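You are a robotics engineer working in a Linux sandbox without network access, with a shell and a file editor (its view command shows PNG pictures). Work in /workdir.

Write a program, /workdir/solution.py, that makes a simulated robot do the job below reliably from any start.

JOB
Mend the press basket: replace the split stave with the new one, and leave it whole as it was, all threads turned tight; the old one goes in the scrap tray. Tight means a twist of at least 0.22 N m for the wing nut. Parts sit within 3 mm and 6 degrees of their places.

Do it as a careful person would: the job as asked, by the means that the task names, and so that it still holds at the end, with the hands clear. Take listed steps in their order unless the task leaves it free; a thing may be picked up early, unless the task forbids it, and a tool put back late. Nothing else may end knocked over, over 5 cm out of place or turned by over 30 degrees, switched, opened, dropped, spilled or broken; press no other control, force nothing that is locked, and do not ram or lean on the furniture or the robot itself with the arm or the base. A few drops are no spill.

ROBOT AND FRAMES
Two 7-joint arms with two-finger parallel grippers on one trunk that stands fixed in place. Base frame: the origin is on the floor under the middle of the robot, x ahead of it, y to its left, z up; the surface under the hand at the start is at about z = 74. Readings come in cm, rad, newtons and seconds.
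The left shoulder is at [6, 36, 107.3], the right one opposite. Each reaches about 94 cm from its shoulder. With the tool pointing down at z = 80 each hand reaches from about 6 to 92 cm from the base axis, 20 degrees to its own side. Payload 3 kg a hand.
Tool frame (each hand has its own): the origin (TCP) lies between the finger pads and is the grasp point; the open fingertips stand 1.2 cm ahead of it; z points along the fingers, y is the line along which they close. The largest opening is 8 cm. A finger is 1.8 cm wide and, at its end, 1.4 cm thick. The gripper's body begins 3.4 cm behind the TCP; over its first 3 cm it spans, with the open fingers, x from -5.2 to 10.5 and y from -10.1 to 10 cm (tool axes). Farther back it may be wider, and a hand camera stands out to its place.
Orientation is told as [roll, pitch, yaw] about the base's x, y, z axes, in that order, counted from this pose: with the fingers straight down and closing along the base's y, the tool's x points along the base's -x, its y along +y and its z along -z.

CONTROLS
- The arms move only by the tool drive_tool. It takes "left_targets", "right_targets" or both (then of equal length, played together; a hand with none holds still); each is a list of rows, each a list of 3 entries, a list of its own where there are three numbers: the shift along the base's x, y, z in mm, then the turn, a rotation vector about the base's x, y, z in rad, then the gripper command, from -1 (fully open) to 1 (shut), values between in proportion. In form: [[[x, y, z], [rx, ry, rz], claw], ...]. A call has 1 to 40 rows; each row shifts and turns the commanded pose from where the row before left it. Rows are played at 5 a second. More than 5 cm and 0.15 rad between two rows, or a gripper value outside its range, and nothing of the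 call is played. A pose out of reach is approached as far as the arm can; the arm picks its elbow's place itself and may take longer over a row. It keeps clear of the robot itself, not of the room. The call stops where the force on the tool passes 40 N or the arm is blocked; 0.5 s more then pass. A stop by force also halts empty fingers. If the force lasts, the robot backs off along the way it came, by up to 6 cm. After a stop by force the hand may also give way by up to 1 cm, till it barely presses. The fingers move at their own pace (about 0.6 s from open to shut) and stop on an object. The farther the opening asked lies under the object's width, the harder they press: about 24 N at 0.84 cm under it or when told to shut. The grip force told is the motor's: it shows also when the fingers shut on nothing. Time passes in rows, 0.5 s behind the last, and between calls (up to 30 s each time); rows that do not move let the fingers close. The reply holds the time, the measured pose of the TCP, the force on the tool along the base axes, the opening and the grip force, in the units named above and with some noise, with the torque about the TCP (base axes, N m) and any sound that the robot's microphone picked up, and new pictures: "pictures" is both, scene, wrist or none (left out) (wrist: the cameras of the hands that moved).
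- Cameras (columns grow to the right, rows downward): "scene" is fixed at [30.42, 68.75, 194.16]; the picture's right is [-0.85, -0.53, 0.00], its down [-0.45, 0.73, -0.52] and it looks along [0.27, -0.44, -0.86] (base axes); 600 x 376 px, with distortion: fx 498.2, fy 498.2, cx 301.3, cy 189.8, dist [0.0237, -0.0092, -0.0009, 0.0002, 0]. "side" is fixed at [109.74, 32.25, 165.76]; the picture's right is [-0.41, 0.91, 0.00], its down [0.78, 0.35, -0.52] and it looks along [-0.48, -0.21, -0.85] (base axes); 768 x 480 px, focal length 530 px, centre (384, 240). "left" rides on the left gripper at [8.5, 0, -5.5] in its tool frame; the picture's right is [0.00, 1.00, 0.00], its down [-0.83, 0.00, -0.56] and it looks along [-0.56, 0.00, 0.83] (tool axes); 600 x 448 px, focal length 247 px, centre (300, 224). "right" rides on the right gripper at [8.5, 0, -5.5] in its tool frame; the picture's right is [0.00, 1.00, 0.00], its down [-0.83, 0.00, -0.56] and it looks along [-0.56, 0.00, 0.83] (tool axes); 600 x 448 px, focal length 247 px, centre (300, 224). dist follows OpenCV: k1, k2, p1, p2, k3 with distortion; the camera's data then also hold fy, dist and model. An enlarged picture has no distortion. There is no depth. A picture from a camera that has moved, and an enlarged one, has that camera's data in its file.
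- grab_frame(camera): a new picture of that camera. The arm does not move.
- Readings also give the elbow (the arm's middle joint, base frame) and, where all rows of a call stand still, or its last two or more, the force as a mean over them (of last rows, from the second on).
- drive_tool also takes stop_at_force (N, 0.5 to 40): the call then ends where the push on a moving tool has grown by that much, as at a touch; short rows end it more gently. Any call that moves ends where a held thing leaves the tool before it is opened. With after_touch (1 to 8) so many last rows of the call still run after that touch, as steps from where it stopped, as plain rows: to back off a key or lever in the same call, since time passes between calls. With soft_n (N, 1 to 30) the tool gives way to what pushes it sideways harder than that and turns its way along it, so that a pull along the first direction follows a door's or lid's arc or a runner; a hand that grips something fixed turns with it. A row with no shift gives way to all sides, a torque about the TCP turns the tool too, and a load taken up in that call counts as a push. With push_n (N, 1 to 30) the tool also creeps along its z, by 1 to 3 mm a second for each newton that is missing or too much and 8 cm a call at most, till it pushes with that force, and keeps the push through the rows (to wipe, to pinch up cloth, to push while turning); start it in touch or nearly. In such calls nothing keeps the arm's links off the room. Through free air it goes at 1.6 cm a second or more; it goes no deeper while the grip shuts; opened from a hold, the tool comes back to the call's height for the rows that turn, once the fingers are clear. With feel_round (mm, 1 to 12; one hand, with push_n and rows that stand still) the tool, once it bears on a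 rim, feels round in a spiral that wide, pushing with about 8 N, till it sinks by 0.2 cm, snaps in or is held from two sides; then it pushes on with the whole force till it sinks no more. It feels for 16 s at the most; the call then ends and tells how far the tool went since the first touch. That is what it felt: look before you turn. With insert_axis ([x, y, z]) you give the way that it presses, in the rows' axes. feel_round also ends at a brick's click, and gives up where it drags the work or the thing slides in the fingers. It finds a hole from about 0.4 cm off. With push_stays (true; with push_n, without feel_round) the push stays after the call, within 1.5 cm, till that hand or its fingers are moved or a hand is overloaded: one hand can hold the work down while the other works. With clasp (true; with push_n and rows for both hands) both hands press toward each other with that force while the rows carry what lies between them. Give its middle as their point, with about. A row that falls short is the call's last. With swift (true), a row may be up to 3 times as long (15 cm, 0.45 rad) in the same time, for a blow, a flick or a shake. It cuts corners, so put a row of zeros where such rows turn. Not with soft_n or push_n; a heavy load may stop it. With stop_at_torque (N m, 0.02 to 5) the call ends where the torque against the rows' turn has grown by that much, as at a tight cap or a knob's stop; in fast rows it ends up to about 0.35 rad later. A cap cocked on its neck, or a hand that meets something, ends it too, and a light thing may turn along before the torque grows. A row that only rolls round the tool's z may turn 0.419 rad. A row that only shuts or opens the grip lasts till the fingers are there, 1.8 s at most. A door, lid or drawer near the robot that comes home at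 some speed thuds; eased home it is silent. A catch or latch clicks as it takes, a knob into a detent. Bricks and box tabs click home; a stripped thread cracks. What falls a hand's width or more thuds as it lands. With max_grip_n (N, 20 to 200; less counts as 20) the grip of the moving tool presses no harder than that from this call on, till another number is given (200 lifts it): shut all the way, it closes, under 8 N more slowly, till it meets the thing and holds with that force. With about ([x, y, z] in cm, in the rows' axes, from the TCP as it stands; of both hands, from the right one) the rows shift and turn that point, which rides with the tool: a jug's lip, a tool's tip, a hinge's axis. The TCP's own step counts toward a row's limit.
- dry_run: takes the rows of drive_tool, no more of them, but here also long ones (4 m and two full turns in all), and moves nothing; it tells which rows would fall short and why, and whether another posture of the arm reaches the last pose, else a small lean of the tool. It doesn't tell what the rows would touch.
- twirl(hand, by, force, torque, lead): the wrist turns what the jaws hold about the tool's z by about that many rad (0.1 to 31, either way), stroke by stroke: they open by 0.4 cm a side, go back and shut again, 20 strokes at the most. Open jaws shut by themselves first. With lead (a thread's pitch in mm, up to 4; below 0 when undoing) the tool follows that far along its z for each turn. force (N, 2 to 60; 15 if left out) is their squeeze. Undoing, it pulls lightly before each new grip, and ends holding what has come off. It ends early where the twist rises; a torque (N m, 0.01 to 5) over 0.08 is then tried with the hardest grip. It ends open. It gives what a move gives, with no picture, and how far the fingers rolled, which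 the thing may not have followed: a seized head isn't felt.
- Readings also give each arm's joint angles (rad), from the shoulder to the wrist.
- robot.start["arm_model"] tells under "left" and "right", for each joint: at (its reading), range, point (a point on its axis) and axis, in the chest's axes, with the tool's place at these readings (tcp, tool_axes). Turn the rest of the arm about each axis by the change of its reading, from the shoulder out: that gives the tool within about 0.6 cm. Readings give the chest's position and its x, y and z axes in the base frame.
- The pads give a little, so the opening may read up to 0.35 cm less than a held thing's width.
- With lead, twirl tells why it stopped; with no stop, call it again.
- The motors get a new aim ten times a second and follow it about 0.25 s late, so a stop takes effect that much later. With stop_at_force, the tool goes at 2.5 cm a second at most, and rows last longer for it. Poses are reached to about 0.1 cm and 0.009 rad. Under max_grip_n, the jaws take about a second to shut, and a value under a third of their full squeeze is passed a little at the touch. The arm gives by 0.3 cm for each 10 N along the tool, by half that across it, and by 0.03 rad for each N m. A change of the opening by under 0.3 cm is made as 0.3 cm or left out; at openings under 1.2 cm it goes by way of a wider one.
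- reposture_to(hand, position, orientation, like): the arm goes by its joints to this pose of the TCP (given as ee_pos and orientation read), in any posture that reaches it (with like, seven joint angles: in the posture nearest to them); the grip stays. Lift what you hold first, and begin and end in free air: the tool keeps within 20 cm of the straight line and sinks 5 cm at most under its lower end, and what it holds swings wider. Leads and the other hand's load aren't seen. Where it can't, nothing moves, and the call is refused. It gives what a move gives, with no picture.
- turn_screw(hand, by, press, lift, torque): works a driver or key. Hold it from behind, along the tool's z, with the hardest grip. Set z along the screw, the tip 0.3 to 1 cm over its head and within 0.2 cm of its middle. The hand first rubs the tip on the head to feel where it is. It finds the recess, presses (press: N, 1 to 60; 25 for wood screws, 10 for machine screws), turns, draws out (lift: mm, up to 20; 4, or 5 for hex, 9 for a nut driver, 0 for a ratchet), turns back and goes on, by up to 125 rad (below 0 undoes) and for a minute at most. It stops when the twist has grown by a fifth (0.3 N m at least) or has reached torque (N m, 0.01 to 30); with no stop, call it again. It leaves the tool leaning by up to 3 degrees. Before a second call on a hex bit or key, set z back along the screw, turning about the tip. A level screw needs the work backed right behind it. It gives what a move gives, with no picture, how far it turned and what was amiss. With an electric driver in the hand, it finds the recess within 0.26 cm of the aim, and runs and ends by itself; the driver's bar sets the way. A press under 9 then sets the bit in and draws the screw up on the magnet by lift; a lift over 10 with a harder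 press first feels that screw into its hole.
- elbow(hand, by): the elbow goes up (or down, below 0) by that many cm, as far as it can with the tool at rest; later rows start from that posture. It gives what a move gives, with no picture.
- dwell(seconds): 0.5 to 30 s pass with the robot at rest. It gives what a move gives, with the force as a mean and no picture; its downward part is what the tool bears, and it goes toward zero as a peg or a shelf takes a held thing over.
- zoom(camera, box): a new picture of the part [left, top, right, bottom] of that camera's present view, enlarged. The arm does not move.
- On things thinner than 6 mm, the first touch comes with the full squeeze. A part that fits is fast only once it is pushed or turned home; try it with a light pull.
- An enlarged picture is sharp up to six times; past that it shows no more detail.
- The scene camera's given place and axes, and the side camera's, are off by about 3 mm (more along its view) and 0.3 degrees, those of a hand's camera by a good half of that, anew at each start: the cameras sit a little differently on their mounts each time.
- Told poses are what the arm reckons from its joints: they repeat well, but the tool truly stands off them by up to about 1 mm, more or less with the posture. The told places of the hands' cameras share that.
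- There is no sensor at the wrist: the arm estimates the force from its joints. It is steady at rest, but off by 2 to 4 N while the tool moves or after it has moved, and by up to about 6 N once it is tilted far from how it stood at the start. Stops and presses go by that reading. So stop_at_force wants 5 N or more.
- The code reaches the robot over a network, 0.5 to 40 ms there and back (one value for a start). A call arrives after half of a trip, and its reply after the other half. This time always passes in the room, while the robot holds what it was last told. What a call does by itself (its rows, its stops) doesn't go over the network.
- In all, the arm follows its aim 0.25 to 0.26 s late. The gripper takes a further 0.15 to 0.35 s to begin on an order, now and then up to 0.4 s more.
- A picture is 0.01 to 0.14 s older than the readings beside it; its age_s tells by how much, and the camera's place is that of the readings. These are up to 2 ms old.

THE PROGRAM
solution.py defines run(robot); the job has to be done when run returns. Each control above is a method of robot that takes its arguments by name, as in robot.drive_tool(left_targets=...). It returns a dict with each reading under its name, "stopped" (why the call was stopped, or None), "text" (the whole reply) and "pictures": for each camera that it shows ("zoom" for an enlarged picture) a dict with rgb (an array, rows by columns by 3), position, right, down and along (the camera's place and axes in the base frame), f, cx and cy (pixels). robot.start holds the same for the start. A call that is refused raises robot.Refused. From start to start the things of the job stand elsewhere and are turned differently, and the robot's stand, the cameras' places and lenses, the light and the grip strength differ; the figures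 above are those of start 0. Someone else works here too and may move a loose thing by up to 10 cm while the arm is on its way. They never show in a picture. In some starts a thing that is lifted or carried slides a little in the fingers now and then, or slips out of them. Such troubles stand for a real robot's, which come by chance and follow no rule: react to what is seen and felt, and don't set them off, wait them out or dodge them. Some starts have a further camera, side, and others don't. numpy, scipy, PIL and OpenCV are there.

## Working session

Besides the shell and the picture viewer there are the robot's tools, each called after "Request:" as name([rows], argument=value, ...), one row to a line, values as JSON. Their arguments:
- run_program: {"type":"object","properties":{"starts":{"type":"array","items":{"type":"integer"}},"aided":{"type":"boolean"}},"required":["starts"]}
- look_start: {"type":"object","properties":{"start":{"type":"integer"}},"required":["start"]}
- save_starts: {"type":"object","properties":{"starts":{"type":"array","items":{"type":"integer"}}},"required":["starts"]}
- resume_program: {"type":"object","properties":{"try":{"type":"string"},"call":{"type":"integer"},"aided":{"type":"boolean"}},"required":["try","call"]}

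Start 0 reads:
time_s: 0.0
left_ee_pos: [44.52, 34.31, 110.97]
left_orientation: [0.0, -0.002, 0.0]
left_force: [0.1, 0.0, 0.0]
left_torque: [0.0, -0.02, 0.01]
left_grip_width: 8.02
left_finger_force: 0.1
left_joint angles: [0.033, -0.531, 0.009, 2.494, 0.005, 1.176, 0.04]
left_elbow: [-2.89, 36.2, 138.7]
right_ee_pos: [66.6, -16.05, 110.16]
right_orientation: [0.0, 0.0, 0.0]
right_force: [0.0, 0.0, 0.0]
right_torque: [0.02, 0.0, 0.0]
right_grip_width: 8.02
right_finger_force: 0.0
right_joint angles: [0.255, 0.258, 0.072, 1.649, -0.019, 1.234, 0.33]
right_elbow: [21.39, -31.39, 135.8]
chest position: [-0.0, 0.0, 107.3]
chest axes: [[1.0, 0.0004, 0.0], [-0.0004, 1.0, 0.0], [0.0, 0.0, 1.0]]
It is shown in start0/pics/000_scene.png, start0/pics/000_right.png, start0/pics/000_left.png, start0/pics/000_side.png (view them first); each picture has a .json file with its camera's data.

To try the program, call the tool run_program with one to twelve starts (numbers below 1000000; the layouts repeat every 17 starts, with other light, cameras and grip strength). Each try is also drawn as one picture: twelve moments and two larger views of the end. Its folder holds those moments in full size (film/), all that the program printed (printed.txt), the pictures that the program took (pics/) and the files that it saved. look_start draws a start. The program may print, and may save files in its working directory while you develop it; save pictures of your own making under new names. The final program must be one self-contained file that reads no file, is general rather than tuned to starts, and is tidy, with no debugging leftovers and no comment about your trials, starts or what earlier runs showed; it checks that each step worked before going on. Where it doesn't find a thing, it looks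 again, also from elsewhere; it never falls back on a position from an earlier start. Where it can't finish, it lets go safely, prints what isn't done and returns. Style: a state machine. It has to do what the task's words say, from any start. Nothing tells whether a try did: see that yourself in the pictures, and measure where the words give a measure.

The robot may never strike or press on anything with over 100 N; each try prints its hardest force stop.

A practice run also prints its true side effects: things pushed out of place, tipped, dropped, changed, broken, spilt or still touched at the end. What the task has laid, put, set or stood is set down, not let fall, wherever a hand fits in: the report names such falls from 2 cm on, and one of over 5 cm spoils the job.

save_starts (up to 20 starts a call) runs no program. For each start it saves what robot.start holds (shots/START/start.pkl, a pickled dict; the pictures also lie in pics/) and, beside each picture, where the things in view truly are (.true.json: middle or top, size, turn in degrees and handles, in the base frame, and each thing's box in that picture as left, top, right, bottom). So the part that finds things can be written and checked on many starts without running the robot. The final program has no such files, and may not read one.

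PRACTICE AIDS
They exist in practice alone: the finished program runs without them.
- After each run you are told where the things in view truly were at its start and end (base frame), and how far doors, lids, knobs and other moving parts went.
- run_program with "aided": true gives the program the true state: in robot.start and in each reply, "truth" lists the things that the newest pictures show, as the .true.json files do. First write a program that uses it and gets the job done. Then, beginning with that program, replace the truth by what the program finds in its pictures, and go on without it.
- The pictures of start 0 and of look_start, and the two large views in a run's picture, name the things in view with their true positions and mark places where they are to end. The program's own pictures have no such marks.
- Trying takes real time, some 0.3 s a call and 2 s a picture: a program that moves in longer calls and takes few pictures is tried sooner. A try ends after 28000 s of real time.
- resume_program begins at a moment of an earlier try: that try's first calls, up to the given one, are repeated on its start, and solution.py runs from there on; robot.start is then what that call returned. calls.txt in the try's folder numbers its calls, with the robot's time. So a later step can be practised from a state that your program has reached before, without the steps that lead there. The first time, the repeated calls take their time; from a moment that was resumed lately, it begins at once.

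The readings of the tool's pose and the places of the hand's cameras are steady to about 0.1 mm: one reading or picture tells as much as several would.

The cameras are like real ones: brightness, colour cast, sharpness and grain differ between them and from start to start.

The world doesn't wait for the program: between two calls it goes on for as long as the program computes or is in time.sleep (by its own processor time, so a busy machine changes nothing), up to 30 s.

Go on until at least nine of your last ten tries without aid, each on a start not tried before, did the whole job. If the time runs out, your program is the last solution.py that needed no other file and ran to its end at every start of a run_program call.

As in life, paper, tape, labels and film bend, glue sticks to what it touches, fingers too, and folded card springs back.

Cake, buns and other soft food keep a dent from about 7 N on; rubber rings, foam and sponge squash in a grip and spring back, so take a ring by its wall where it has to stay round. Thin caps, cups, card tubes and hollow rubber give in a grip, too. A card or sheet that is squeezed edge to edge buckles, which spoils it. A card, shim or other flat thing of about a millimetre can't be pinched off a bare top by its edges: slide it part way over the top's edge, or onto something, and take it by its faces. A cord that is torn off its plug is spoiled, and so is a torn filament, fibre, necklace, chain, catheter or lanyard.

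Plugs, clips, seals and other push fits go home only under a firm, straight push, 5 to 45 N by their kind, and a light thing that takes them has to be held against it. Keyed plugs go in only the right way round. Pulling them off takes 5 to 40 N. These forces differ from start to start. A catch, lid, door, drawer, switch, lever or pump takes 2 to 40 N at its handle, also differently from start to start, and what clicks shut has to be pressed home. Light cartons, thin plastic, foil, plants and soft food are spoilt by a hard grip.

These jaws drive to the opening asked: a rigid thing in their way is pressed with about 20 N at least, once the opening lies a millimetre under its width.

```bash
cd /workdir; ls -laR . | head -50; cat start0/pics/*.json; nproc; free -g; python3 -c "import cv2, scipy, numpy; print(cv2.__version__, scipy.__version__, numpy.__version__)"
```

```text
.:
total 16
drwxr-xr-x  4 agent agent 4096 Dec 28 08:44 .
drwxr-xr-x 22 root  root  4096 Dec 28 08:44 ..
drwxr-xr-x  2 agent agent 4096 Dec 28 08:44 pics
drwxr-xr-x  3 agent agent 4096 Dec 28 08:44 start0

./pics:
total 8
drwxr-xr-x 2 agent agent 4096 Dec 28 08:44 .
drwxr-xr-x 4 agent agent 4096 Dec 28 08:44 ..

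./start0:
total 12
drwxr-xr-x 3 agent agent 4096 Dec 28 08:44 .
drwxr-xr-x 4 agent agent 4096 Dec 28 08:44 ..
drwxr-xr-x 2 agent agent 4096 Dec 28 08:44 pics

./start0/pics:
total 1600
drwxr-xr-x 2 agent agent   4096 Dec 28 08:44 .
drwxr-xr-x 3 agent agent   4096 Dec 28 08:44 ..
-rw-r--r-- 1 agent agent    192 Jan  1  1970 000_left.json
-rw-r--r-- 1 agent agent 388932 Jan  1  1970 000_left.png
-rw-r--r-- 1 agent agent    192 Jan  1  1970 000_right.json
-rw-r--r-- 1 agent agent 328766 Jan  1  1970 000_right.png
-rw-r--r-- 1 agent agent    275 Jan  1  1970 000_scene.json
-rw-r--r-- 1 agent agent 336822 Jan  1  1970 000_scene.png
-rw-r--r-- 1 agent agent    197 Jan  1  1970 000_side.json
-rw-r--r-- 1 agent agent 549132 Jan  1  1970 000_side.png
{"position": [36.02, 34.42, 116.49], "right": [0.0004, 1.0, -0.0007], "down": [0.826, 0.0001, 0.5636], "along": [0.5636, -0.0008, -0.826], "f": 247.3, "cx": 300.0, "cy": 224.0, "age_s": 0.025}{"position": [58.15, -16.05, 115.69], "right": [0.0006, 1.0, 0.0003], "down": [0.8271, -0.0006, 0.5621], "along": [0.5621, -0.0, -0.8271], "f": 247.3, "cx": 300.0, "cy": 224.0, "age_s": 0.032}{"position": [30.42, 68.75, 194.16], "right": [-0.8476, -0.5306, 0.0], "down": [-0.4545, 0.7261, -0.516], "along": [0.2738, -0.4373, -0.8566], "f": 498.2, "cx": 301.3, "cy": 189.8, "fy": 498.2, "dist": [0.0237, -0.0092, -0.0009, 0.0002, 0], "model": "radial", "age_s": 0.066}{"position": [109.74, 32.25, 165.76], "right": [-0.4099, 0.9121, 0.0], "down": [0.7768, 0.3491, -0.5241], "along": [-0.4781, -0.2148, -0.8516], "f": 530.1, "cx": 384.0, "cy": 240.0, "age_s": 0.073}2
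               total        used        free      shared  buff/cache   available
Mem:               3           0           3           0           0           3
Swap:              0           0           0
4.12.0 1.16.1 2.3.5
```

View /workdir/start0/pics/000_scene.png

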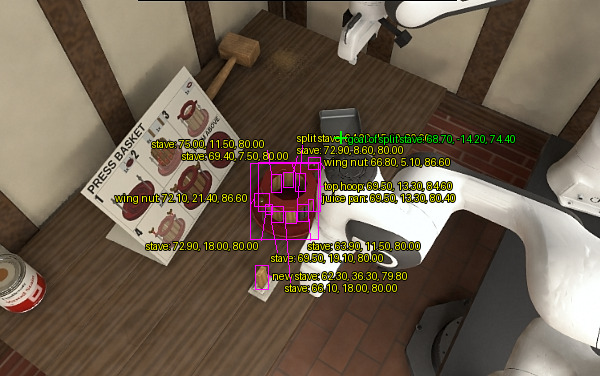

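View /workdir/start0/pics/000_side.png

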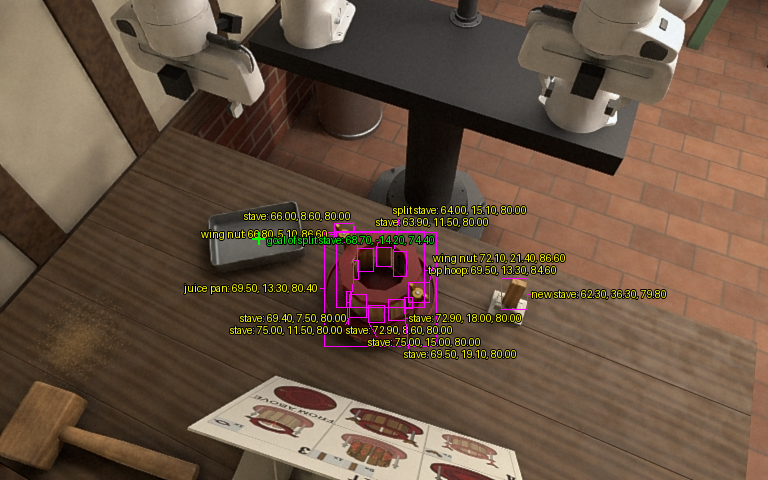

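View /workdir/start0/pics/000_right.png

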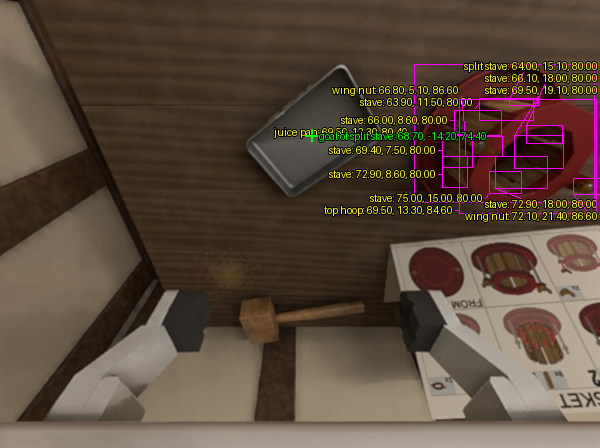

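View /workdir/start0/pics/000_left.png

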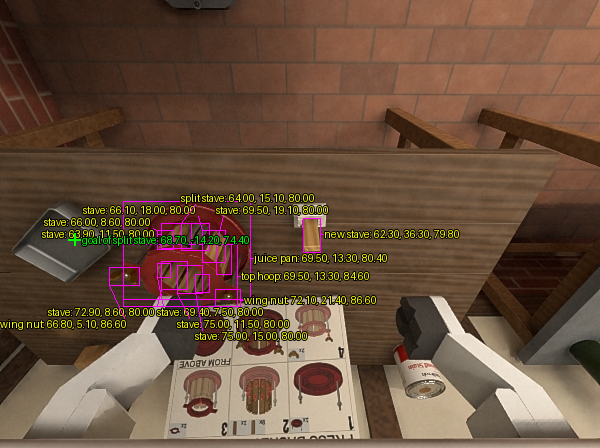

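Request:
save_starts(starts=[0,1,2,3,4,5,6,7,8,9,10,11,12,13,14,15,16])

```text
shots/0: start.pkl, pics/000_scene.true.json, pics/000_right.true.json, pics/000_left.true.json, pics/000_side.true.json
shots/1: start.pkl, pics/000_scene.true.json, pics/000_right.true.json, pics/000_left.true.json, pics/000_side.true.json
shots/2: start.pkl, pics/000_scene.true.json, pics/000_right.true.json, pics/000_left.true.json, pics/000_side.true.json
shots/3: start.pkl, pics/000_scene.true.json, pics/000_right.true.json, pics/000_left.true.json, pics/000_side.true.json
shots/4: start.pkl, pics/000_scene.true.json, pics/000_right.true.json, pics/000_left.true.json, pics/000_side.true.json
shots/5: start.pkl, pics/000_scene.true.json, pics/000_right.true.json, pics/000_left.true.json, pics/000_side.true.json
shots/6: start.pkl, pics/000_scene.true.json, pics/000_right.true.json, pics/000_left.true.json, pics/000_side.true.json
shots/7: start.pkl, pics/000_scene.true.json, pics/000_right.true.json, pics/000_left.true.json, pics/000_side.true.json
shots/8: start.pkl, pics/000_scene.true.json, pics/000_right.true.json, pics/000_left.true.json, pics/000_side.true.json
shots/9: start.pkl, pics/000_scene.true.json, pics/000_right.true.json, pics/000_left.true.json, pics/000_side.true.json
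shots/10: start.pkl, pics/000_scene.true.json, pics/000_right.true.json, pics/000_left.true.json, pics/000_side.true.json
shots/11: start.pkl, pics/000_scene.true.json, pics/000_right.true.json, pics/000_left.true.json, pics/000_side.true.json
shots/12: start.pkl, pics/000_scene.true.json, pics/000_right.true.json, pics/000_left.true.json, pics/000_side.true.json
shots/13: start.pkl, pics/000_scene.true.json, pics/000_right.true.json, pics/000_left.true.json, pics/000_side.true.json
shots/14: start.pkl, pics/000_scene.true.json, pics/000_right.true.json, pics/000_left.true.json, pics/000_side.true.json
shots/15: start.pkl, pics/000_scene.true.json, pics/000_right.true.json, pics/000_left.true.json, pics/000_side.true.json
shots/16: start.pkl, pics/000_scene.true.json, pics/000_right.true.json, pics/000_left.true.json, pics/000_side.true.json
```

```bash
cd /workdir; ls shots/0 shots/0/pics; cat shots/0/pics/000_side.true.json; python3 -c "
import pickle
d=pickle.load(open('shots/0/start.pkl','rb'))
for k,v in d.items():
    if k=='pictures':
        for c,p in v.items(): print(c,{a:(b if a!='rgb' else b.shape) for a,b in p.items()})
    else: print(k,':',v)
"
```

```text
shots/0:
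pics
start.pkl

shots/0/pics:
000_left.json
000_left.png
000_left.true.json
000_right.json
000_right.png
000_right.true.json
000_scene.json
000_scene.png
000_scene.true.json
000_side.json
000_side.png
000_side.true.json
{"time_s": 0.0, "things": [{"name": "juice pan", "centre": [69.5, 13.3, 80.4], "size": [21.2, 21.2, 12.8], "yaw": -108.0, "tilt": 0, "foot_top_z": [74.0, 86.8], "box": [324, 232, 436, 346]}, {"name": "new stave", "centre": [62.3, 36.3, 79.8], "size": [2.7, 1.2, 10.0], "yaw": -88.0, "tilt": 0, "foot_top_z": [74.8, 84.8], "box": [501, 278, 527, 309]}, {"name": "stave", "centre": [63.9, 11.5, 80.0], "size": [2.7, 1.2, 10.0], "yaw": -72.0, "tilt": 0, "foot_top_z": [75.0, 85.0], "box": [376, 247, 391, 266]}, {"name": "stave", "centre": [66.0, 8.6, 80.0], "size": [2.7, 1.2, 10.0], "yaw": -36.0, "tilt": 0, "foot_top_z": [75.0, 85.0], "box": [357, 248, 373, 271]}, {"name": "stave", "centre": [69.4, 7.5, 80.0], "size": [2.7, 1.2, 10.0], "yaw": 0.0, "tilt": 0, "foot_top_z": [75.0, 85.0], "box": [353, 260, 358, 279]}, {"name": "stave", "centre": [72.9, 8.6, 80.0], "size": [2.7, 1.2, 10.0], "yaw": 36.0, "tilt": 0, "foot_top_z": [75.0, 85.0], "box": [346, 291, 350, 302]}, {"name": "stave", "centre": [75.0, 11.5, 80.0], "size": [2.7, 1.2, 10.0], "yaw": 72.0, "tilt": 0, "foot_top_z": [75.0, 85.0], "box": [349, 294, 366, 317]}, {"name": "stave", "centre": [75.0, 15.0, 80.0], "size": [2.7, 1.2, 10.0], "yaw": 108.0, "tilt": 0, "foot_top_z": [75.0, 85.0], "box": [368, 305, 384, 322]}, {"name": "stave", "centre": [72.9, 18.0, 80.0], "size": [2.7, 1.2, 10.0], "yaw": 144.0, "tilt": 0, "foot_top_z": [75.0, 85.0], "box": [388, 299, 405, 320]}, {"name": "stave", "centre": [69.5, 19.1, 80.0], "size": [2.7, 1.2, 10.0], "yaw": 180.0, "tilt": 0, "foot_top_z": [75.0, 85.0], "box": [404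, 297, 412, 308]}, {"name": "stave", "centre": [66.1, 18.0, 80.0], "size": [2.7, 1.2, 10.0], "yaw": -144.0, "tilt": 0, "foot_top_z": [75.0, 85.0]}, {"name": "top hoop", "centre": [69.5, 13.3, 84.6], "size": [19.4, 13.9, 1.6], "yaw": -108.0, "tilt": 0, "foot_top_z": [83.8, 85.4], "box": [336, 231, 424, 307]}, {"name": "wing nut", "centre": [72.1, 21.4, 86.6], "size": [4.2, 1.8, 2.4], "yaw": -108.0, "tilt": 0, "foot_top_z": [85.4, 87.8], "box": [408, 282, 429, 302]}, {"name": "wing nut", "centre": [66.8, 5.1, 86.6], "size": [4.2, 1.8, 2.4], "yaw": -108.0, "tilt": 0, "foot_top_z": [85.4, 87.8], "box": [334, 223, 353, 242]}, {"name": "split stave", "centre": [64.0, 15.1, 80.0], "size": [2.7, 1.2, 10.0], "yaw": -108.0, "tilt": 0, "foot_top_z": [75.0, 85.0], "box": [393, 251, 406, 276]}, {"name": "basket scrap", "top": [68.7, -14.2, 74.4], "size": [17.4, 11.4], "yaw": -53.0}]}stopped : None
text : time_s: 0.0
left_ee_pos: [44.52, 34.31, 110.97]
left_orientation: [0.0, -0.002, 0.0]
left_force: [0.1, 0.0, 0.0]
left_torque: [0.0, -0.02, 0.01]
left_grip_width: 8.02
left_finger_force: 0.1
left_joint angles: [0.033, -0.531, 0.009, 2.494, 0.005, 1.176, 0.04]
left_elbow: [-2.89, 36.2, 138.7]
right_ee_pos: [66.6, -16.05, 110.16]
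right_orientation: [0.0, 0.0, 0.0]
right_force: [0.0, 0.0, 0.0]
right_torque: [0.02, 0.0, 0.0]
right_grip_width: 8.02
right_finger_force: 0.0
right_joint angles: [0.255, 0.258, 0.072, 1.649, -0.019, 1.234, 0.33]
right_elbow: [21.39, -31.39, 135.8]
chest position: [-0.0, 0.0, 107.3]
chest axes: [[1.0, 0.0004, 0.0], [-0.0004, 1.0, 0.0], [0.0, 0.0, 1.0]]
time_s : 0.0
left_ee_pos : [44.52, 34.31, 110.97]
left_orientation : [0.0, -0.002, 0.0]
left_force : [0.1, 0.0, 0.0]
left_torque : [0.0, -0.02, 0.01]
left_grip_width : 8.02
left_finger_force : 0.1
left_joint angles : [0.033, -0.531, 0.009, 2.494, 0.005, 1.176, 0.04]
left_elbow : [-2.89, 36.2, 138.7]
right_ee_pos : [66.6, -16.05, 110.16]
right_orientation : [0.0, 0.0, 0.0]
right_force : [0.0, 0.0, 0.0]
right_torque : [0.02, 0.0, 0.0]
right_grip_width : 8.02
right_finger_force : 0.0
right_joint angles : [0.255, 0.258, 0.072, 1.649, -0.019, 1.234, 0.33]
right_elbow : [21.39, -31.39, 135.8]
chest position : [-0.0, 0.0, 107.3]
chest axes : [[1.0, 0.0004, 0.0], [-0.0004, 1.0, 0.0], [0.0, 0.0, 1.0]]
scene {'position': array([ 30.42,  68.75, 194.16]), 'right': array([-0.8476, -0.5306,  0.    ]), 'down': array([-0.4545,  0.7261, -0.516 ]), 'along': array([ 0.2738, -0.4373, -0.8566]), 'f': 498.2, 'cx': 301.3, 'cy': 189.8, 'fy': 498.2, 'dist': array([ 0.0237, -0.0092, -0.0009,  0.0002,  0.    ]), 'model': 'radial', 'age_s': 0.066, 'rgb': (376, 600, 3)}
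right {'position': array([ 58.15, -16.05, 115.69]), 'right': array([6.e-04, 1.e+00, 3.e-04]), 'down': array([ 8.271e-01, -6.000e-04,  5.621e-01]), 'along': array([ 0.5621, -0.    , -0.8271]), 'f': 247.3, 'cx': 300.0, 'cy': 224.0, 'age_s': 0.032, 'rgb': (448, 600, 3)}
left {'position': array([ 36.02,  34.42, 116.49]), 'right': array([ 4.e-04,  1.e+00, -7.e-04]), 'down': array([8.260e-01, 1.000e-04, 5.636e-01]), 'along': array([ 5.636e-01, -8.000e-04, -8.260e-01]), 'f': 247.3, 'cx': 300.0, 'cy': 224.0, 'age_s': 0.025, 'rgb': (448, 600, 3)}
side {'position': array([109.74,  32.25, 165.76]), 'right': array([-0.4099,  0.9121,  0.    ]), 'down': array([ 0.7768,  0.3491, -0.5241]), 'along': array([-0.4781, -0.2148, -0.8516]), 'f': 530.1, 'cx': 384.0, 'cy': 240.0, 'age_s': 0.073, 'rgb': (480, 768, 3)}
arm_model : {'left': {'at': [0.03368, -0.5311, 0.00908, 2.4946, 0.00559, 1.17635, 0.03979], 'range': [[-2.86234, 2.86234], [-1.72788, 1.72788], [-2.86234, 2.86234], [0.10472, 3.03687], [-2.86234, 2.86234], [-0.57596, 3.12414], [-3.64774, 2.07694]], 'point': [[6.0, 36.0, 0.0], [6.0, 36.0, 0.0], [-10.0, 36.54, 27.25], [-2.89, 36.22, 31.42], [35.71, 34.65, 24.35], [35.71, 34.65, 24.35], [44.52, 34.3, 13.67]], 'axis': [[0.0, 0.0, -1.0], [0.0337, 0.9994, 0.0], [0.5062, -0.0171, -0.8622], [0.0415, 0.9991, 0.0046], [-0.9232, 0.0366, 0.3826], [0.0394, 0.9992, -0.0005], [-0.0018, 0.0006, 1.0]], 'slides': [False, False, False, False, False, False, False], 'tcp': [44.54, 34.29, 3.67], 'tool_axes': [[-1.0, -0.0005, -0.0018], [-0.0005, 1.0, -0.0006], [0.0018, -0.0006, -1.0]]}, 'right': {'at': [0.25395, 0.25813, 0.07173, 1.64986, -0.0185, 1.2343, 0.32952], 'range': [[-2.86234, 2.86234], [-1.72788, 1.72788], [-2.86234, 2.86234], [0.10472, 3.03687], [-2.86234, 2.86234], [-0.57596, 3.12414], [-3.64774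, 2.07694]], 'point': [[6.0, -36.0, 0.0], [6.0, -36.0, 0.0], [13.81, -33.97, 30.55], [21.36, -31.4, 28.45], [58.28, -18.94, 23.56], [58.28, -18.94, 23.56], [66.61, -16.08, 12.86]], 'axis': [[0.0, 0.0, 1.0], [-0.2512, 0.9679, 0.0], [0.247, 0.0641, 0.9669], [-0.3176, 0.948, 0.0183], [0.8931, 0.3056, -0.3302], [-0.3235, 0.9462, 0.0008], [-0.0003, 0.0007, -1.0]], 'slides': [False, False, False, False, False, False, False], 'tcp': [66.6, -16.08, 2.86], 'tool_axes': [[-1.0, 0.0, 0.0003], [0.0, 1.0, 0.0007], [-0.0003, 0.0007, -1.0]]}}
```

```bash
cd /workdir; mkdir -p dev; cat > dev/summ.py <<'E'
import json,glob,pickle
for s in sorted(map(int,[p.split('/')[1] for p in glob.glob('shots/*')])):
    d=pickle.load(open(f'shots/{s}/start.pkl','rb'))
    T={}
    for f in glob.glob(f'shots/{s}/pics/*.true.json'):
        for t in json.load(open(f))['things']:
            T[(t['name'],tuple(t.get('centre',t.get('top'))))]=t
    print('== start',s,list(d['pictures']),'L',d['left_ee_pos'],d['left_orientation'],'R',d['right_ee_pos'],d['right_orientation'],'chest',d['chest position'])
    n=0
    for k,t in sorted(T.items()):
        if k[0]=='stave': n+=1; continue
        print('   ',k,t['size'],t['yaw'],t.get('foot_top_z'))
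    print('    staves',n)
E
python3 dev/summ.py
```

```text
== start 0 ['scene', 'right', 'left', 'side'] L [44.52, 34.31, 110.97] [0.0, -0.002, 0.0] R [66.6, -16.05, 110.16] [0.0, 0.0, 0.0] chest [-0.0, 0.0, 107.3]
    ('basket scrap', (68.7, -14.2, 74.4)) [17.4, 11.4] -53.0 None
    ('juice pan', (69.5, 13.3, 80.4)) [21.2, 21.2, 12.8] -108.0 [74.0, 86.8]
    ('new stave', (62.3, 36.3, 79.8)) [2.7, 1.2, 10.0] -88.0 [74.8, 84.8]
    ('split stave', (64.0, 15.1, 80.0)) [2.7, 1.2, 10.0] -108.0 [75.0, 85.0]
    ('top hoop', (69.5, 13.3, 84.6)) [19.4, 13.9, 1.6] -108.0 [83.8, 85.4]
    ('wing nut', (66.8, 5.1, 86.6)) [4.2, 1.8, 2.4] -108.0 [85.4, 87.8]
    ('wing nut', (72.1, 21.4, 86.6)) [4.2, 1.8, 2.4] -108.0 [85.4, 87.8]
    staves 9
== start 1 ['scene', 'right', 'left', 'side'] L [59.88, 30.24, 111.14] [0.0, 0.0, -0.002] R [49.67, -16.3, 114.22] [0.0, 0.002, 0.0] chest [-0.01, 0.01, 107.29]
    ('basket scrap', (64.7, -25.3, 74.4)) [17.4, 11.4] -91.0 None
    ('juice pan', (43.8, 2.7, 80.4)) [21.2, 21.2, 12.8] -64.0 [74.0, 86.8]
    ('new stave', (53.0, 23.0, 79.8)) [2.7, 1.2, 10.0] -101.0 [74.8, 84.8]
    ('split stave', (38.6, 0.2, 80.0)) [2.7, 1.2, 10.0] -64.0 [75.0, 85.0]
    ('top hoop', (43.8, 2.7, 84.6)) [19.4, 13.9, 1.6] -64.0 [83.8, 85.4]
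    ('wing nut', (40.1, 10.5, 86.6)) [4.2, 1.8, 2.4] -64.0 [85.4, 87.8]
    ('wing nut', (47.5, -5.1, 86.6)) [4.2, 1.8, 2.4] -64.0 [85.4, 87.8]
    staves 9
== start 2 ['scene', 'right', 'left', 'side'] L [49.26, 29.23, 111.39] [0.0, 0.0, 0.0] R [60.82, -11.53, 106.25] [-0.002, 0.0, 0.0] chest [-0.0, -0.02, 107.3]
    ('basket scrap', (64.2, -16.3, 74.4)) [17.4, 11.4] -86.0 None
    ('juice pan', (65.0, 11.4, 80.4)) [21.2, 21.2, 12.8] -48.0 [74.0, 86.8]
    ('new stave', (48.9, 36.1, 79.8)) [2.7, 1.2, 10.0] -99.0 [74.8, 84.8]
    ('split stave', (60.7, 7.5, 80.0)) [2.7, 1.2, 10.0] -48.0 [75.0, 85.0]
    ('top hoop', (65.0, 11.4, 84.6)) [19.4, 13.9, 1.6] -48.0 [83.8, 85.4]
    ('wing nut', (59.2, 17.8, 86.6)) [4.2, 1.8, 2.4] -48.0 [85.4, 87.8]
    ('wing nut', (70.8, 5.1, 86.6)) [4.2, 1.8, 2.4] -48.0 [85.4, 87.8]
    staves 9
== start 3 ['scene', 'right', 'left', 'side'] L [56.59, 37.28, 110.48] [0.0, 0.0, -0.002] R [55.18, -14.75, 106.57] [0.0, 0.0, 0.0] chest [-0.01, 0.0, 107.29]
    ('basket scrap', (76.3, -13.1, 74.4)) [17.4, 11.4] -100.0 None
    ('juice pan', (67.6, 12.5, 80.4)) [21.2, 21.2, 12.8] -94.0 [74.0, 86.8]
    ('new stave', (66.6, 33.2, 79.8)) [2.7, 1.2, 10.0] -87.0 [74.8, 84.8]
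    ('split stave', (61.8, 13.0, 80.0)) [2.7, 1.2, 10.0] -94.0 [75.0, 85.0]
    ('top hoop', (67.6, 12.5, 84.6)) [19.4, 13.9, 1.6] -94.0 [83.8, 85.4]
    ('wing nut', (67.0, 3.9, 86.6)) [4.2, 1.8, 2.4] -94.0 [85.4, 87.8]
    ('wing nut', (68.3, 21.1, 86.6)) [4.2, 1.8, 2.4] -94.0 [85.4, 87.8]
    staves 9
== start 4 ['scene', 'right', 'left', 'side'] L [43.25, 28.1, 114.47] [0.0, 0.0, 0.0] R [40.81, -4.76, 108.43] [0.0, 0.002, -0.001] chest [0.01, 0.0, 107.31]
    ('basket scrap', (78.8, -11.0, 74.4)) [17.4, 11.4] -57.0 None
    ('juice pan', (78.7, 18.0, 80.4)) [21.2, 21.2, 12.8] -76.0 [74.0, 86.8]
    ('new stave', (82.4, 39.5, 79.8)) [2.7, 1.2, 10.0] -87.0 [74.8, 84.8]
    ('split stave', (73.1, 16.6, 80.0)) [2.7, 1.2, 10.0] -76.0 [75.0, 85.0]
    ('top hoop', (78.7, 18.0, 84.6)) [19.4, 13.9, 1.6] -76.0 [83.8, 85.4]
    ('wing nut', (76.7, 26.3, 86.6)) [4.2, 1.8, 2.4] -76.0 [85.4, 87.8]
    ('wing nut', (80.7, 9.6, 86.6)) [4.2, 1.8, 2.4] -76.0 [85.4, 87.8]
    staves 9
== start 5 ['scene', 'right', 'left', 'side'] L [59.19, 32.44, 107.62] [0.0, 0.0, 0.002] R [50.06, -18.57, 105.46] [0.0, 0.0, 0.0] chest [0.02, 0.0, 107.31]
    ('basket scrap', (67.5, -25.8, 74.4)) [17.4, 11.4] -105.0 None
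    ('juice pan', (72.2, 3.3, 80.4)) [21.2, 21.2, 12.8] -121.0 [74.0, 86.8]
    ('new stave', (52.3, 20.8, 79.8)) [2.7, 1.2, 10.0] -88.0 [74.8, 84.8]
    ('split stave', (67.2, 6.3, 80.0)) [2.7, 1.2, 10.0] -121.0 [75.0, 85.0]
    ('top hoop', (72.2, 3.3, 84.6)) [19.4, 13.9, 1.6] -121.0 [83.8, 85.4]
    ('wing nut', (67.8, -4.0, 86.6)) [4.2, 1.8, 2.4] -121.0 [85.4, 87.8]
    ('wing nut', (76.6, 10.7, 86.6)) [4.2, 1.8, 2.4] -121.0 [85.4, 87.8]
    staves 9
== start 6 ['scene', 'right', 'left', 'side'] L [55.41, 12.48, 109.12] [0.0, 0.0, 0.0] R [45.63, -29.43, 111.35] [0.0, 0.0, 0.0] chest [0.01, 0.01, 107.29]
    ('basket scrap', (79.6, -34.4, 74.4)) [17.4, 11.4] -117.0 None
    ('juice pan', (74.3, -4.2, 80.4)) [21.2, 21.2, 12.8] -119.0 [74.0, 86.8]
    ('new stave', (73.8, 20.8, 79.8)) [2.7, 1.2, 10.0] -50.0 [74.8, 84.8]
    ('split stave', (69.3, -1.4, 80.0)) [2.7, 1.2, 10.0] -119.0 [75.0, 85.0]
    ('top hoop', (74.3, -4.2, 84.6)) [19.4, 13.9, 1.6] -119.0 [83.8, 85.4]
    ('wing nut', (70.2, -11.7, 86.6)) [4.2, 1.8, 2.4] -119.0 [85.4, 87.8]
    ('wing nut', (78.5, 3.3, 86.6)) [4.2, 1.8, 2.4] -119.0 [85.4, 87.8]
    staves 9
== start 7 ['scene', 'right', 'left', 'side'] L [60.94, 33.84, 107.08] [0.0, 0.0, 0.0] R [67.3, -18.63, 106.64] [0.0, 0.0, 0.0] chest [-0.0, 0.02, 107.28]
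    ('basket scrap', (60.6, -19.7, 74.4)) [17.4, 11.4] -94.0 None
    ('juice pan', (62.0, 10.1, 80.4)) [21.2, 21.2, 12.8] -95.0 [74.0, 86.8]
    ('new stave', (45.6, 29.2, 79.8)) [2.7, 1.2, 10.0] -81.0 [74.8, 84.8]
    ('split stave', (56.2, 10.7, 80.0)) [2.7, 1.2, 10.0] -95.0 [75.0, 85.0]
    ('top hoop', (62.0, 10.1, 84.6)) [19.4, 13.9, 1.6] -95.0 [83.8, 85.4]
    ('wing nut', (61.2, 1.6, 86.6)) [4.2, 1.8, 2.4] -95.0 [85.4, 87.8]
    ('wing nut', (62.8, 18.7, 86.6)) [4.2, 1.8, 2.4] -95.0 [85.4, 87.8]
    staves 9
== start 8 ['scene', 'right', 'left', 'side'] L [46.49, 35.4, 106.69] [0.0, 0.0, 0.0] R [40.6, -6.04, 107.48] [0.0, -0.002, 0.002] chest [-0.01, -0.0, 107.31]
    ('basket scrap', (75.9, -16.8, 74.4)) [17.4, 11.4] -100.0 None
    ('juice pan', (70.9, 18.2, 80.4)) [21.2, 21.2, 12.8] -79.0 [74.0, 86.8]
    ('new stave', (62.7, 37.9, 79.8)) [2.7, 1.2, 10.0] -61.0 [74.8, 84.8]
    ('split stave', (65.2, 17.1, 80.0)) [2.7, 1.2, 10.0] -79.0 [75.0, 85.0]
    ('top hoop', (70.9, 18.2, 84.6)) [19.4, 13.9, 1.6] -79.0 [83.8, 85.4]
    ('wing nut', (69.3, 26.6, 86.6)) [4.2, 1.8, 2.4] -79.0 [85.4, 87.8]
    ('wing nut', (72.6, 9.7, 86.6)) [4.2, 1.8, 2.4] -79.0 [85.4, 87.8]
    staves 9
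== start 9 ['scene', 'right', 'left', 'side'] L [58.01, 30.8, 106.81] [0.0, 0.0, 0.0] R [56.38, -19.95, 112.56] [0.0, 0.0, 0.0] chest [-0.02, -0.01, 107.31]
    ('basket scrap', (66.4, -27.3, 74.4)) [17.4, 11.4] -71.0 None
    ('juice pan', (65.9, 4.9, 80.4)) [21.2, 21.2, 12.8] -83.0 [74.0, 86.8]
    ('new stave', (64.2, 22.9, 79.8)) [2.7, 1.2, 10.0] -113.0 [74.8, 84.8]
    ('split stave', (60.1, 4.2, 80.0)) [2.7, 1.2, 10.0] -83.0 [75.0, 85.0]
    ('top hoop', (65.9, 4.9, 84.6)) [19.4, 13.9, 1.6] -83.0 [83.8, 85.4]
    ('wing nut', (64.9, 13.4, 86.6)) [4.2, 1.8, 2.4] -83.0 [85.4, 87.8]
    ('wing nut', (66.9, -3.7, 86.6)) [4.2, 1.8, 2.4] -83.0 [85.4, 87.8]
    staves 9
== start 10 ['scene', 'right', 'left', 'side'] L [61.38, 22.16, 111.56] [0.0, 0.0, 0.002] R [59.82, -27.79, 105.91] [0.0, 0.002, 0.0] chest [-0.02, -0.0, 107.31]
    ('basket scrap', (74.9, -25.5, 74.4)) [17.4, 11.4] -119.0 None
    ('juice pan', (69.7, 1.0, 80.4)) [21.2, 21.2, 12.8] -93.0 [74.0, 86.8]
    ('new stave', (66.7, 27.0, 79.8)) [2.7, 1.2, 10.0] -114.0 [74.8, 84.8]
    ('split stave', (63.9, 1.3, 80.0)) [2.7, 1.2, 10.0] -93.0 [75.0, 85.0]
    ('top hoop', (69.7, 1.0, 84.6)) [19.4, 13.9, 1.6] -93.0 [83.8, 85.4]
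    ('wing nut', (69.3, -7.5, 86.6)) [4.2, 1.8, 2.4] -93.0 [85.4, 87.8]
    ('wing nut', (70.2, 9.6, 86.6)) [4.2, 1.8, 2.4] -93.0 [85.4, 87.8]
    staves 9
== start 11 ['scene', 'right', 'left', 'side'] L [48.55, 17.85, 111.12] [0.0, 0.0, 0.0] R [54.22, -22.12, 115.89] [0.0, 0.002, 0.0] chest [-0.0, 0.01, 107.29]
    ('basket scrap', (73.3, -26.9, 74.4)) [17.4, 11.4] -98.0 None
    ('juice pan', (60.1, 5.6, 80.4)) [21.2, 21.2, 12.8] -91.0 [74.0, 86.8]
    ('new stave', (49.5, 26.4, 79.8)) [2.7, 1.2, 10.0] -59.0 [74.8, 84.8]
    ('split stave', (54.3, 5.8, 80.0)) [2.7, 1.2, 10.0] -91.0 [75.0, 85.0]
    ('top hoop', (60.1, 5.6, 84.6)) [19.4, 13.9, 1.6] -91.0 [83.8, 85.4]
    ('wing nut', (59.9, -3.0, 86.6)) [4.2, 1.8, 2.4] -91.0 [85.4, 87.8]
    ('wing nut', (60.3, 14.2, 86.6)) [4.2, 1.8, 2.4] -91.0 [85.4, 87.8]
    staves 9
== start 12 ['scene', 'right', 'left', 'side'] L [56.83, 39.82, 115.13] [0.0, 0.0, -0.002] R [60.89, -12.64, 111.02] [0.0, 0.002, 0.001] chest [0.01, -0.01, 107.32]
    ('basket scrap', (46.3, -20.8, 74.4)) [17.4, 11.4] -83.0 None
    ('juice pan', (49.2, 14.0, 80.4)) [21.2, 21.2, 12.8] -85.0 [74.0, 86.8]
    ('new stave', (48.8, 32.9, 79.8)) [2.7, 1.2, 10.0] -73.0 [74.8, 84.8]
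    ('split stave', (43.4, 13.5, 80.0)) [2.7, 1.2, 10.0] -85.0 [75.0, 85.0]
    ('top hoop', (49.2, 14.0, 84.6)) [19.4, 13.9, 1.6] -85.0 [83.8, 85.4]
    ('wing nut', (48.5, 22.6, 86.6)) [4.2, 1.8, 2.4] -85.0 [85.4, 87.8]
    ('wing nut', (49.9, 5.4, 86.6)) [4.2, 1.8, 2.4] -85.0 [85.4, 87.8]
    staves 9
== start 13 ['scene', 'right', 'left', 'side'] L [61.97, 21.44, 114.39] [0.0, 0.0, 0.002] R [46.64, -27.36, 105.96] [0.0, 0.0, 0.0] chest [0.02, -0.0, 107.3]
    ('basket scrap', (82.5, -15.3, 74.4)) [17.4, 11.4] -118.0 None
    ('juice pan', (59.1, -1.3, 80.4)) [21.2, 21.2, 12.8] -92.0 [74.0, 86.8]
    ('new stave', (67.9, 24.6, 79.8)) [2.7, 1.2, 10.0] -87.0 [74.8, 84.8]
    ('split stave', (53.3, -1.2, 80.0)) [2.7, 1.2, 10.0] -92.0 [75.0, 85.0]
    ('top hoop', (59.1, -1.3, 84.6)) [19.4, 13.9, 1.6] -92.0 [83.8, 85.4]
    ('wing nut', (58.8, -9.9, 86.6)) [4.2, 1.8, 2.4] -92.0 [85.4, 87.8]
    ('wing nut', (59.3, 7.3, 86.6)) [4.2, 1.8, 2.4] -92.0 [85.4, 87.8]
    staves 9
== start 14 ['scene', 'right', 'left', 'side'] L [55.83, 22.0, 108.06] [0.0, 0.0, 0.0] R [51.89, -16.37, 109.64] [0.0, 0.0, -0.002] chest [-0.01, -0.0, 107.3]
    ('basket scrap', (87.7, -22.7, 74.4)) [17.4, 11.4] -72.0 None
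    ('juice pan', (70.3, 7.2, 80.4)) [21.2, 21.2, 12.8] -75.0 [74.0, 86.8]
    ('new stave', (51.2, 20.8, 79.8)) [2.7, 1.2, 10.0] -102.0 [74.8, 84.8]
    ('split stave', (64.7, 5.7, 80.0)) [2.7, 1.2, 10.0] -75.0 [75.0, 85.0]
    ('top hoop', (70.3, 7.2, 84.6)) [19.4, 13.9, 1.6] -75.0 [83.8, 85.4]
    ('wing nut', (68.0, 15.5, 86.6)) [4.2, 1.8, 2.4] -75.0 [85.4, 87.8]
    ('wing nut', (72.6, -1.1, 86.6)) [4.2, 1.8, 2.4] -75.0 [85.4, 87.8]
    staves 9
== start 15 ['scene', 'right', 'left', 'side'] L [53.57, 27.78, 113.06] [0.0, -0.002, 0.0] R [49.89, -12.2, 112.44] [0.0, 0.0, 0.0] chest [0.0, -0.01, 107.29]
    ('basket scrap', (81.9, -18.1, 74.4)) [17.4, 11.4] -94.0 None
    ('juice pan', (55.3, 8.1, 80.4)) [21.2, 21.2, 12.8] -76.0 [74.0, 86.8]
    ('new stave', (61.9, 33.1, 79.8)) [2.7, 1.2, 10.0] -58.0 [74.8, 84.8]
    ('split stave', (49.7, 6.7, 80.0)) [2.7, 1.2, 10.0] -76.0 [75.0, 85.0]
    ('top hoop', (55.3, 8.1, 84.6)) [19.4, 13.9, 1.6] -76.0 [83.8, 85.4]
    ('wing nut', (53.2, 16.4, 86.6)) [4.2, 1.8, 2.4] -76.0 [85.4, 87.8]
    ('wing nut', (57.5, -0.2, 86.6)) [4.2, 1.8, 2.4] -76.0 [85.4, 87.8]
    staves 9
== start 16 ['scene', 'right', 'left', 'side'] L [61.59, 28.82, 109.18] [0.001, 0.0, 0.0] R [66.94, -19.28, 109.17] [0.0, 0.0, 0.002] chest [-0.01, 0.0, 107.28]
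    ('basket scrap', (65.2, -31.0, 74.4)) [17.4, 11.4] -81.0 None
    ('juice pan', (71.4, 4.9, 80.4)) [21.2, 21.2, 12.8] -79.0 [74.0, 86.8]
    ('new stave', (60.0, 23.9, 79.8)) [2.7, 1.2, 10.0] -101.0 [74.8, 84.8]
    ('split stave', (65.7, 3.8, 80.0)) [2.7, 1.2, 10.0] -79.0 [75.0, 85.0]
    ('top hoop', (71.4, 4.9, 84.6)) [19.4, 13.9, 1.6] -79.0 [83.8, 85.4]
    ('wing nut', (69.8, 13.3, 86.6)) [4.2, 1.8, 2.4] -79.0 [85.4, 87.8]
    ('wing nut', (73.0, -3.5, 86.6)) [4.2, 1.8, 2.4] -79.0 [85.4, 87.8]
    staves 9
```

```bash
cd /workdir; cat > dev/mont.py <<'E'
import pickle,cv2,numpy as np,sys
cam=sys.argv[1]; ss=list(map(int,sys.argv[3:]))
ims=[]
for s in ss:
    d=pickle.load(open(f'shots/{s}/start.pkl','rb'))
    im=d['pictures'][cam]['rgb'][:,:,::-1].copy()
    im=cv2.resize(im,(600,376))
    cv2.putText(im,str(s),(5,25),0,0.9,(0,255,255),2)
    ims.append(im)
while len(ims)%3: ims.append(ims[0]*0)
cv2.imwrite(sys.argv[2],np.vstack([np.hstack(ims[i:i+3]) for i in range(0,len(ims),3)]))
E
python3 dev/mont.py scene dev/m1.png 0 1 2 3 4 5 6 7 8; python3 dev/mont.py scene dev/m2.png 9 10 11 12 13 14 15 16
```

```text
(no output)
```

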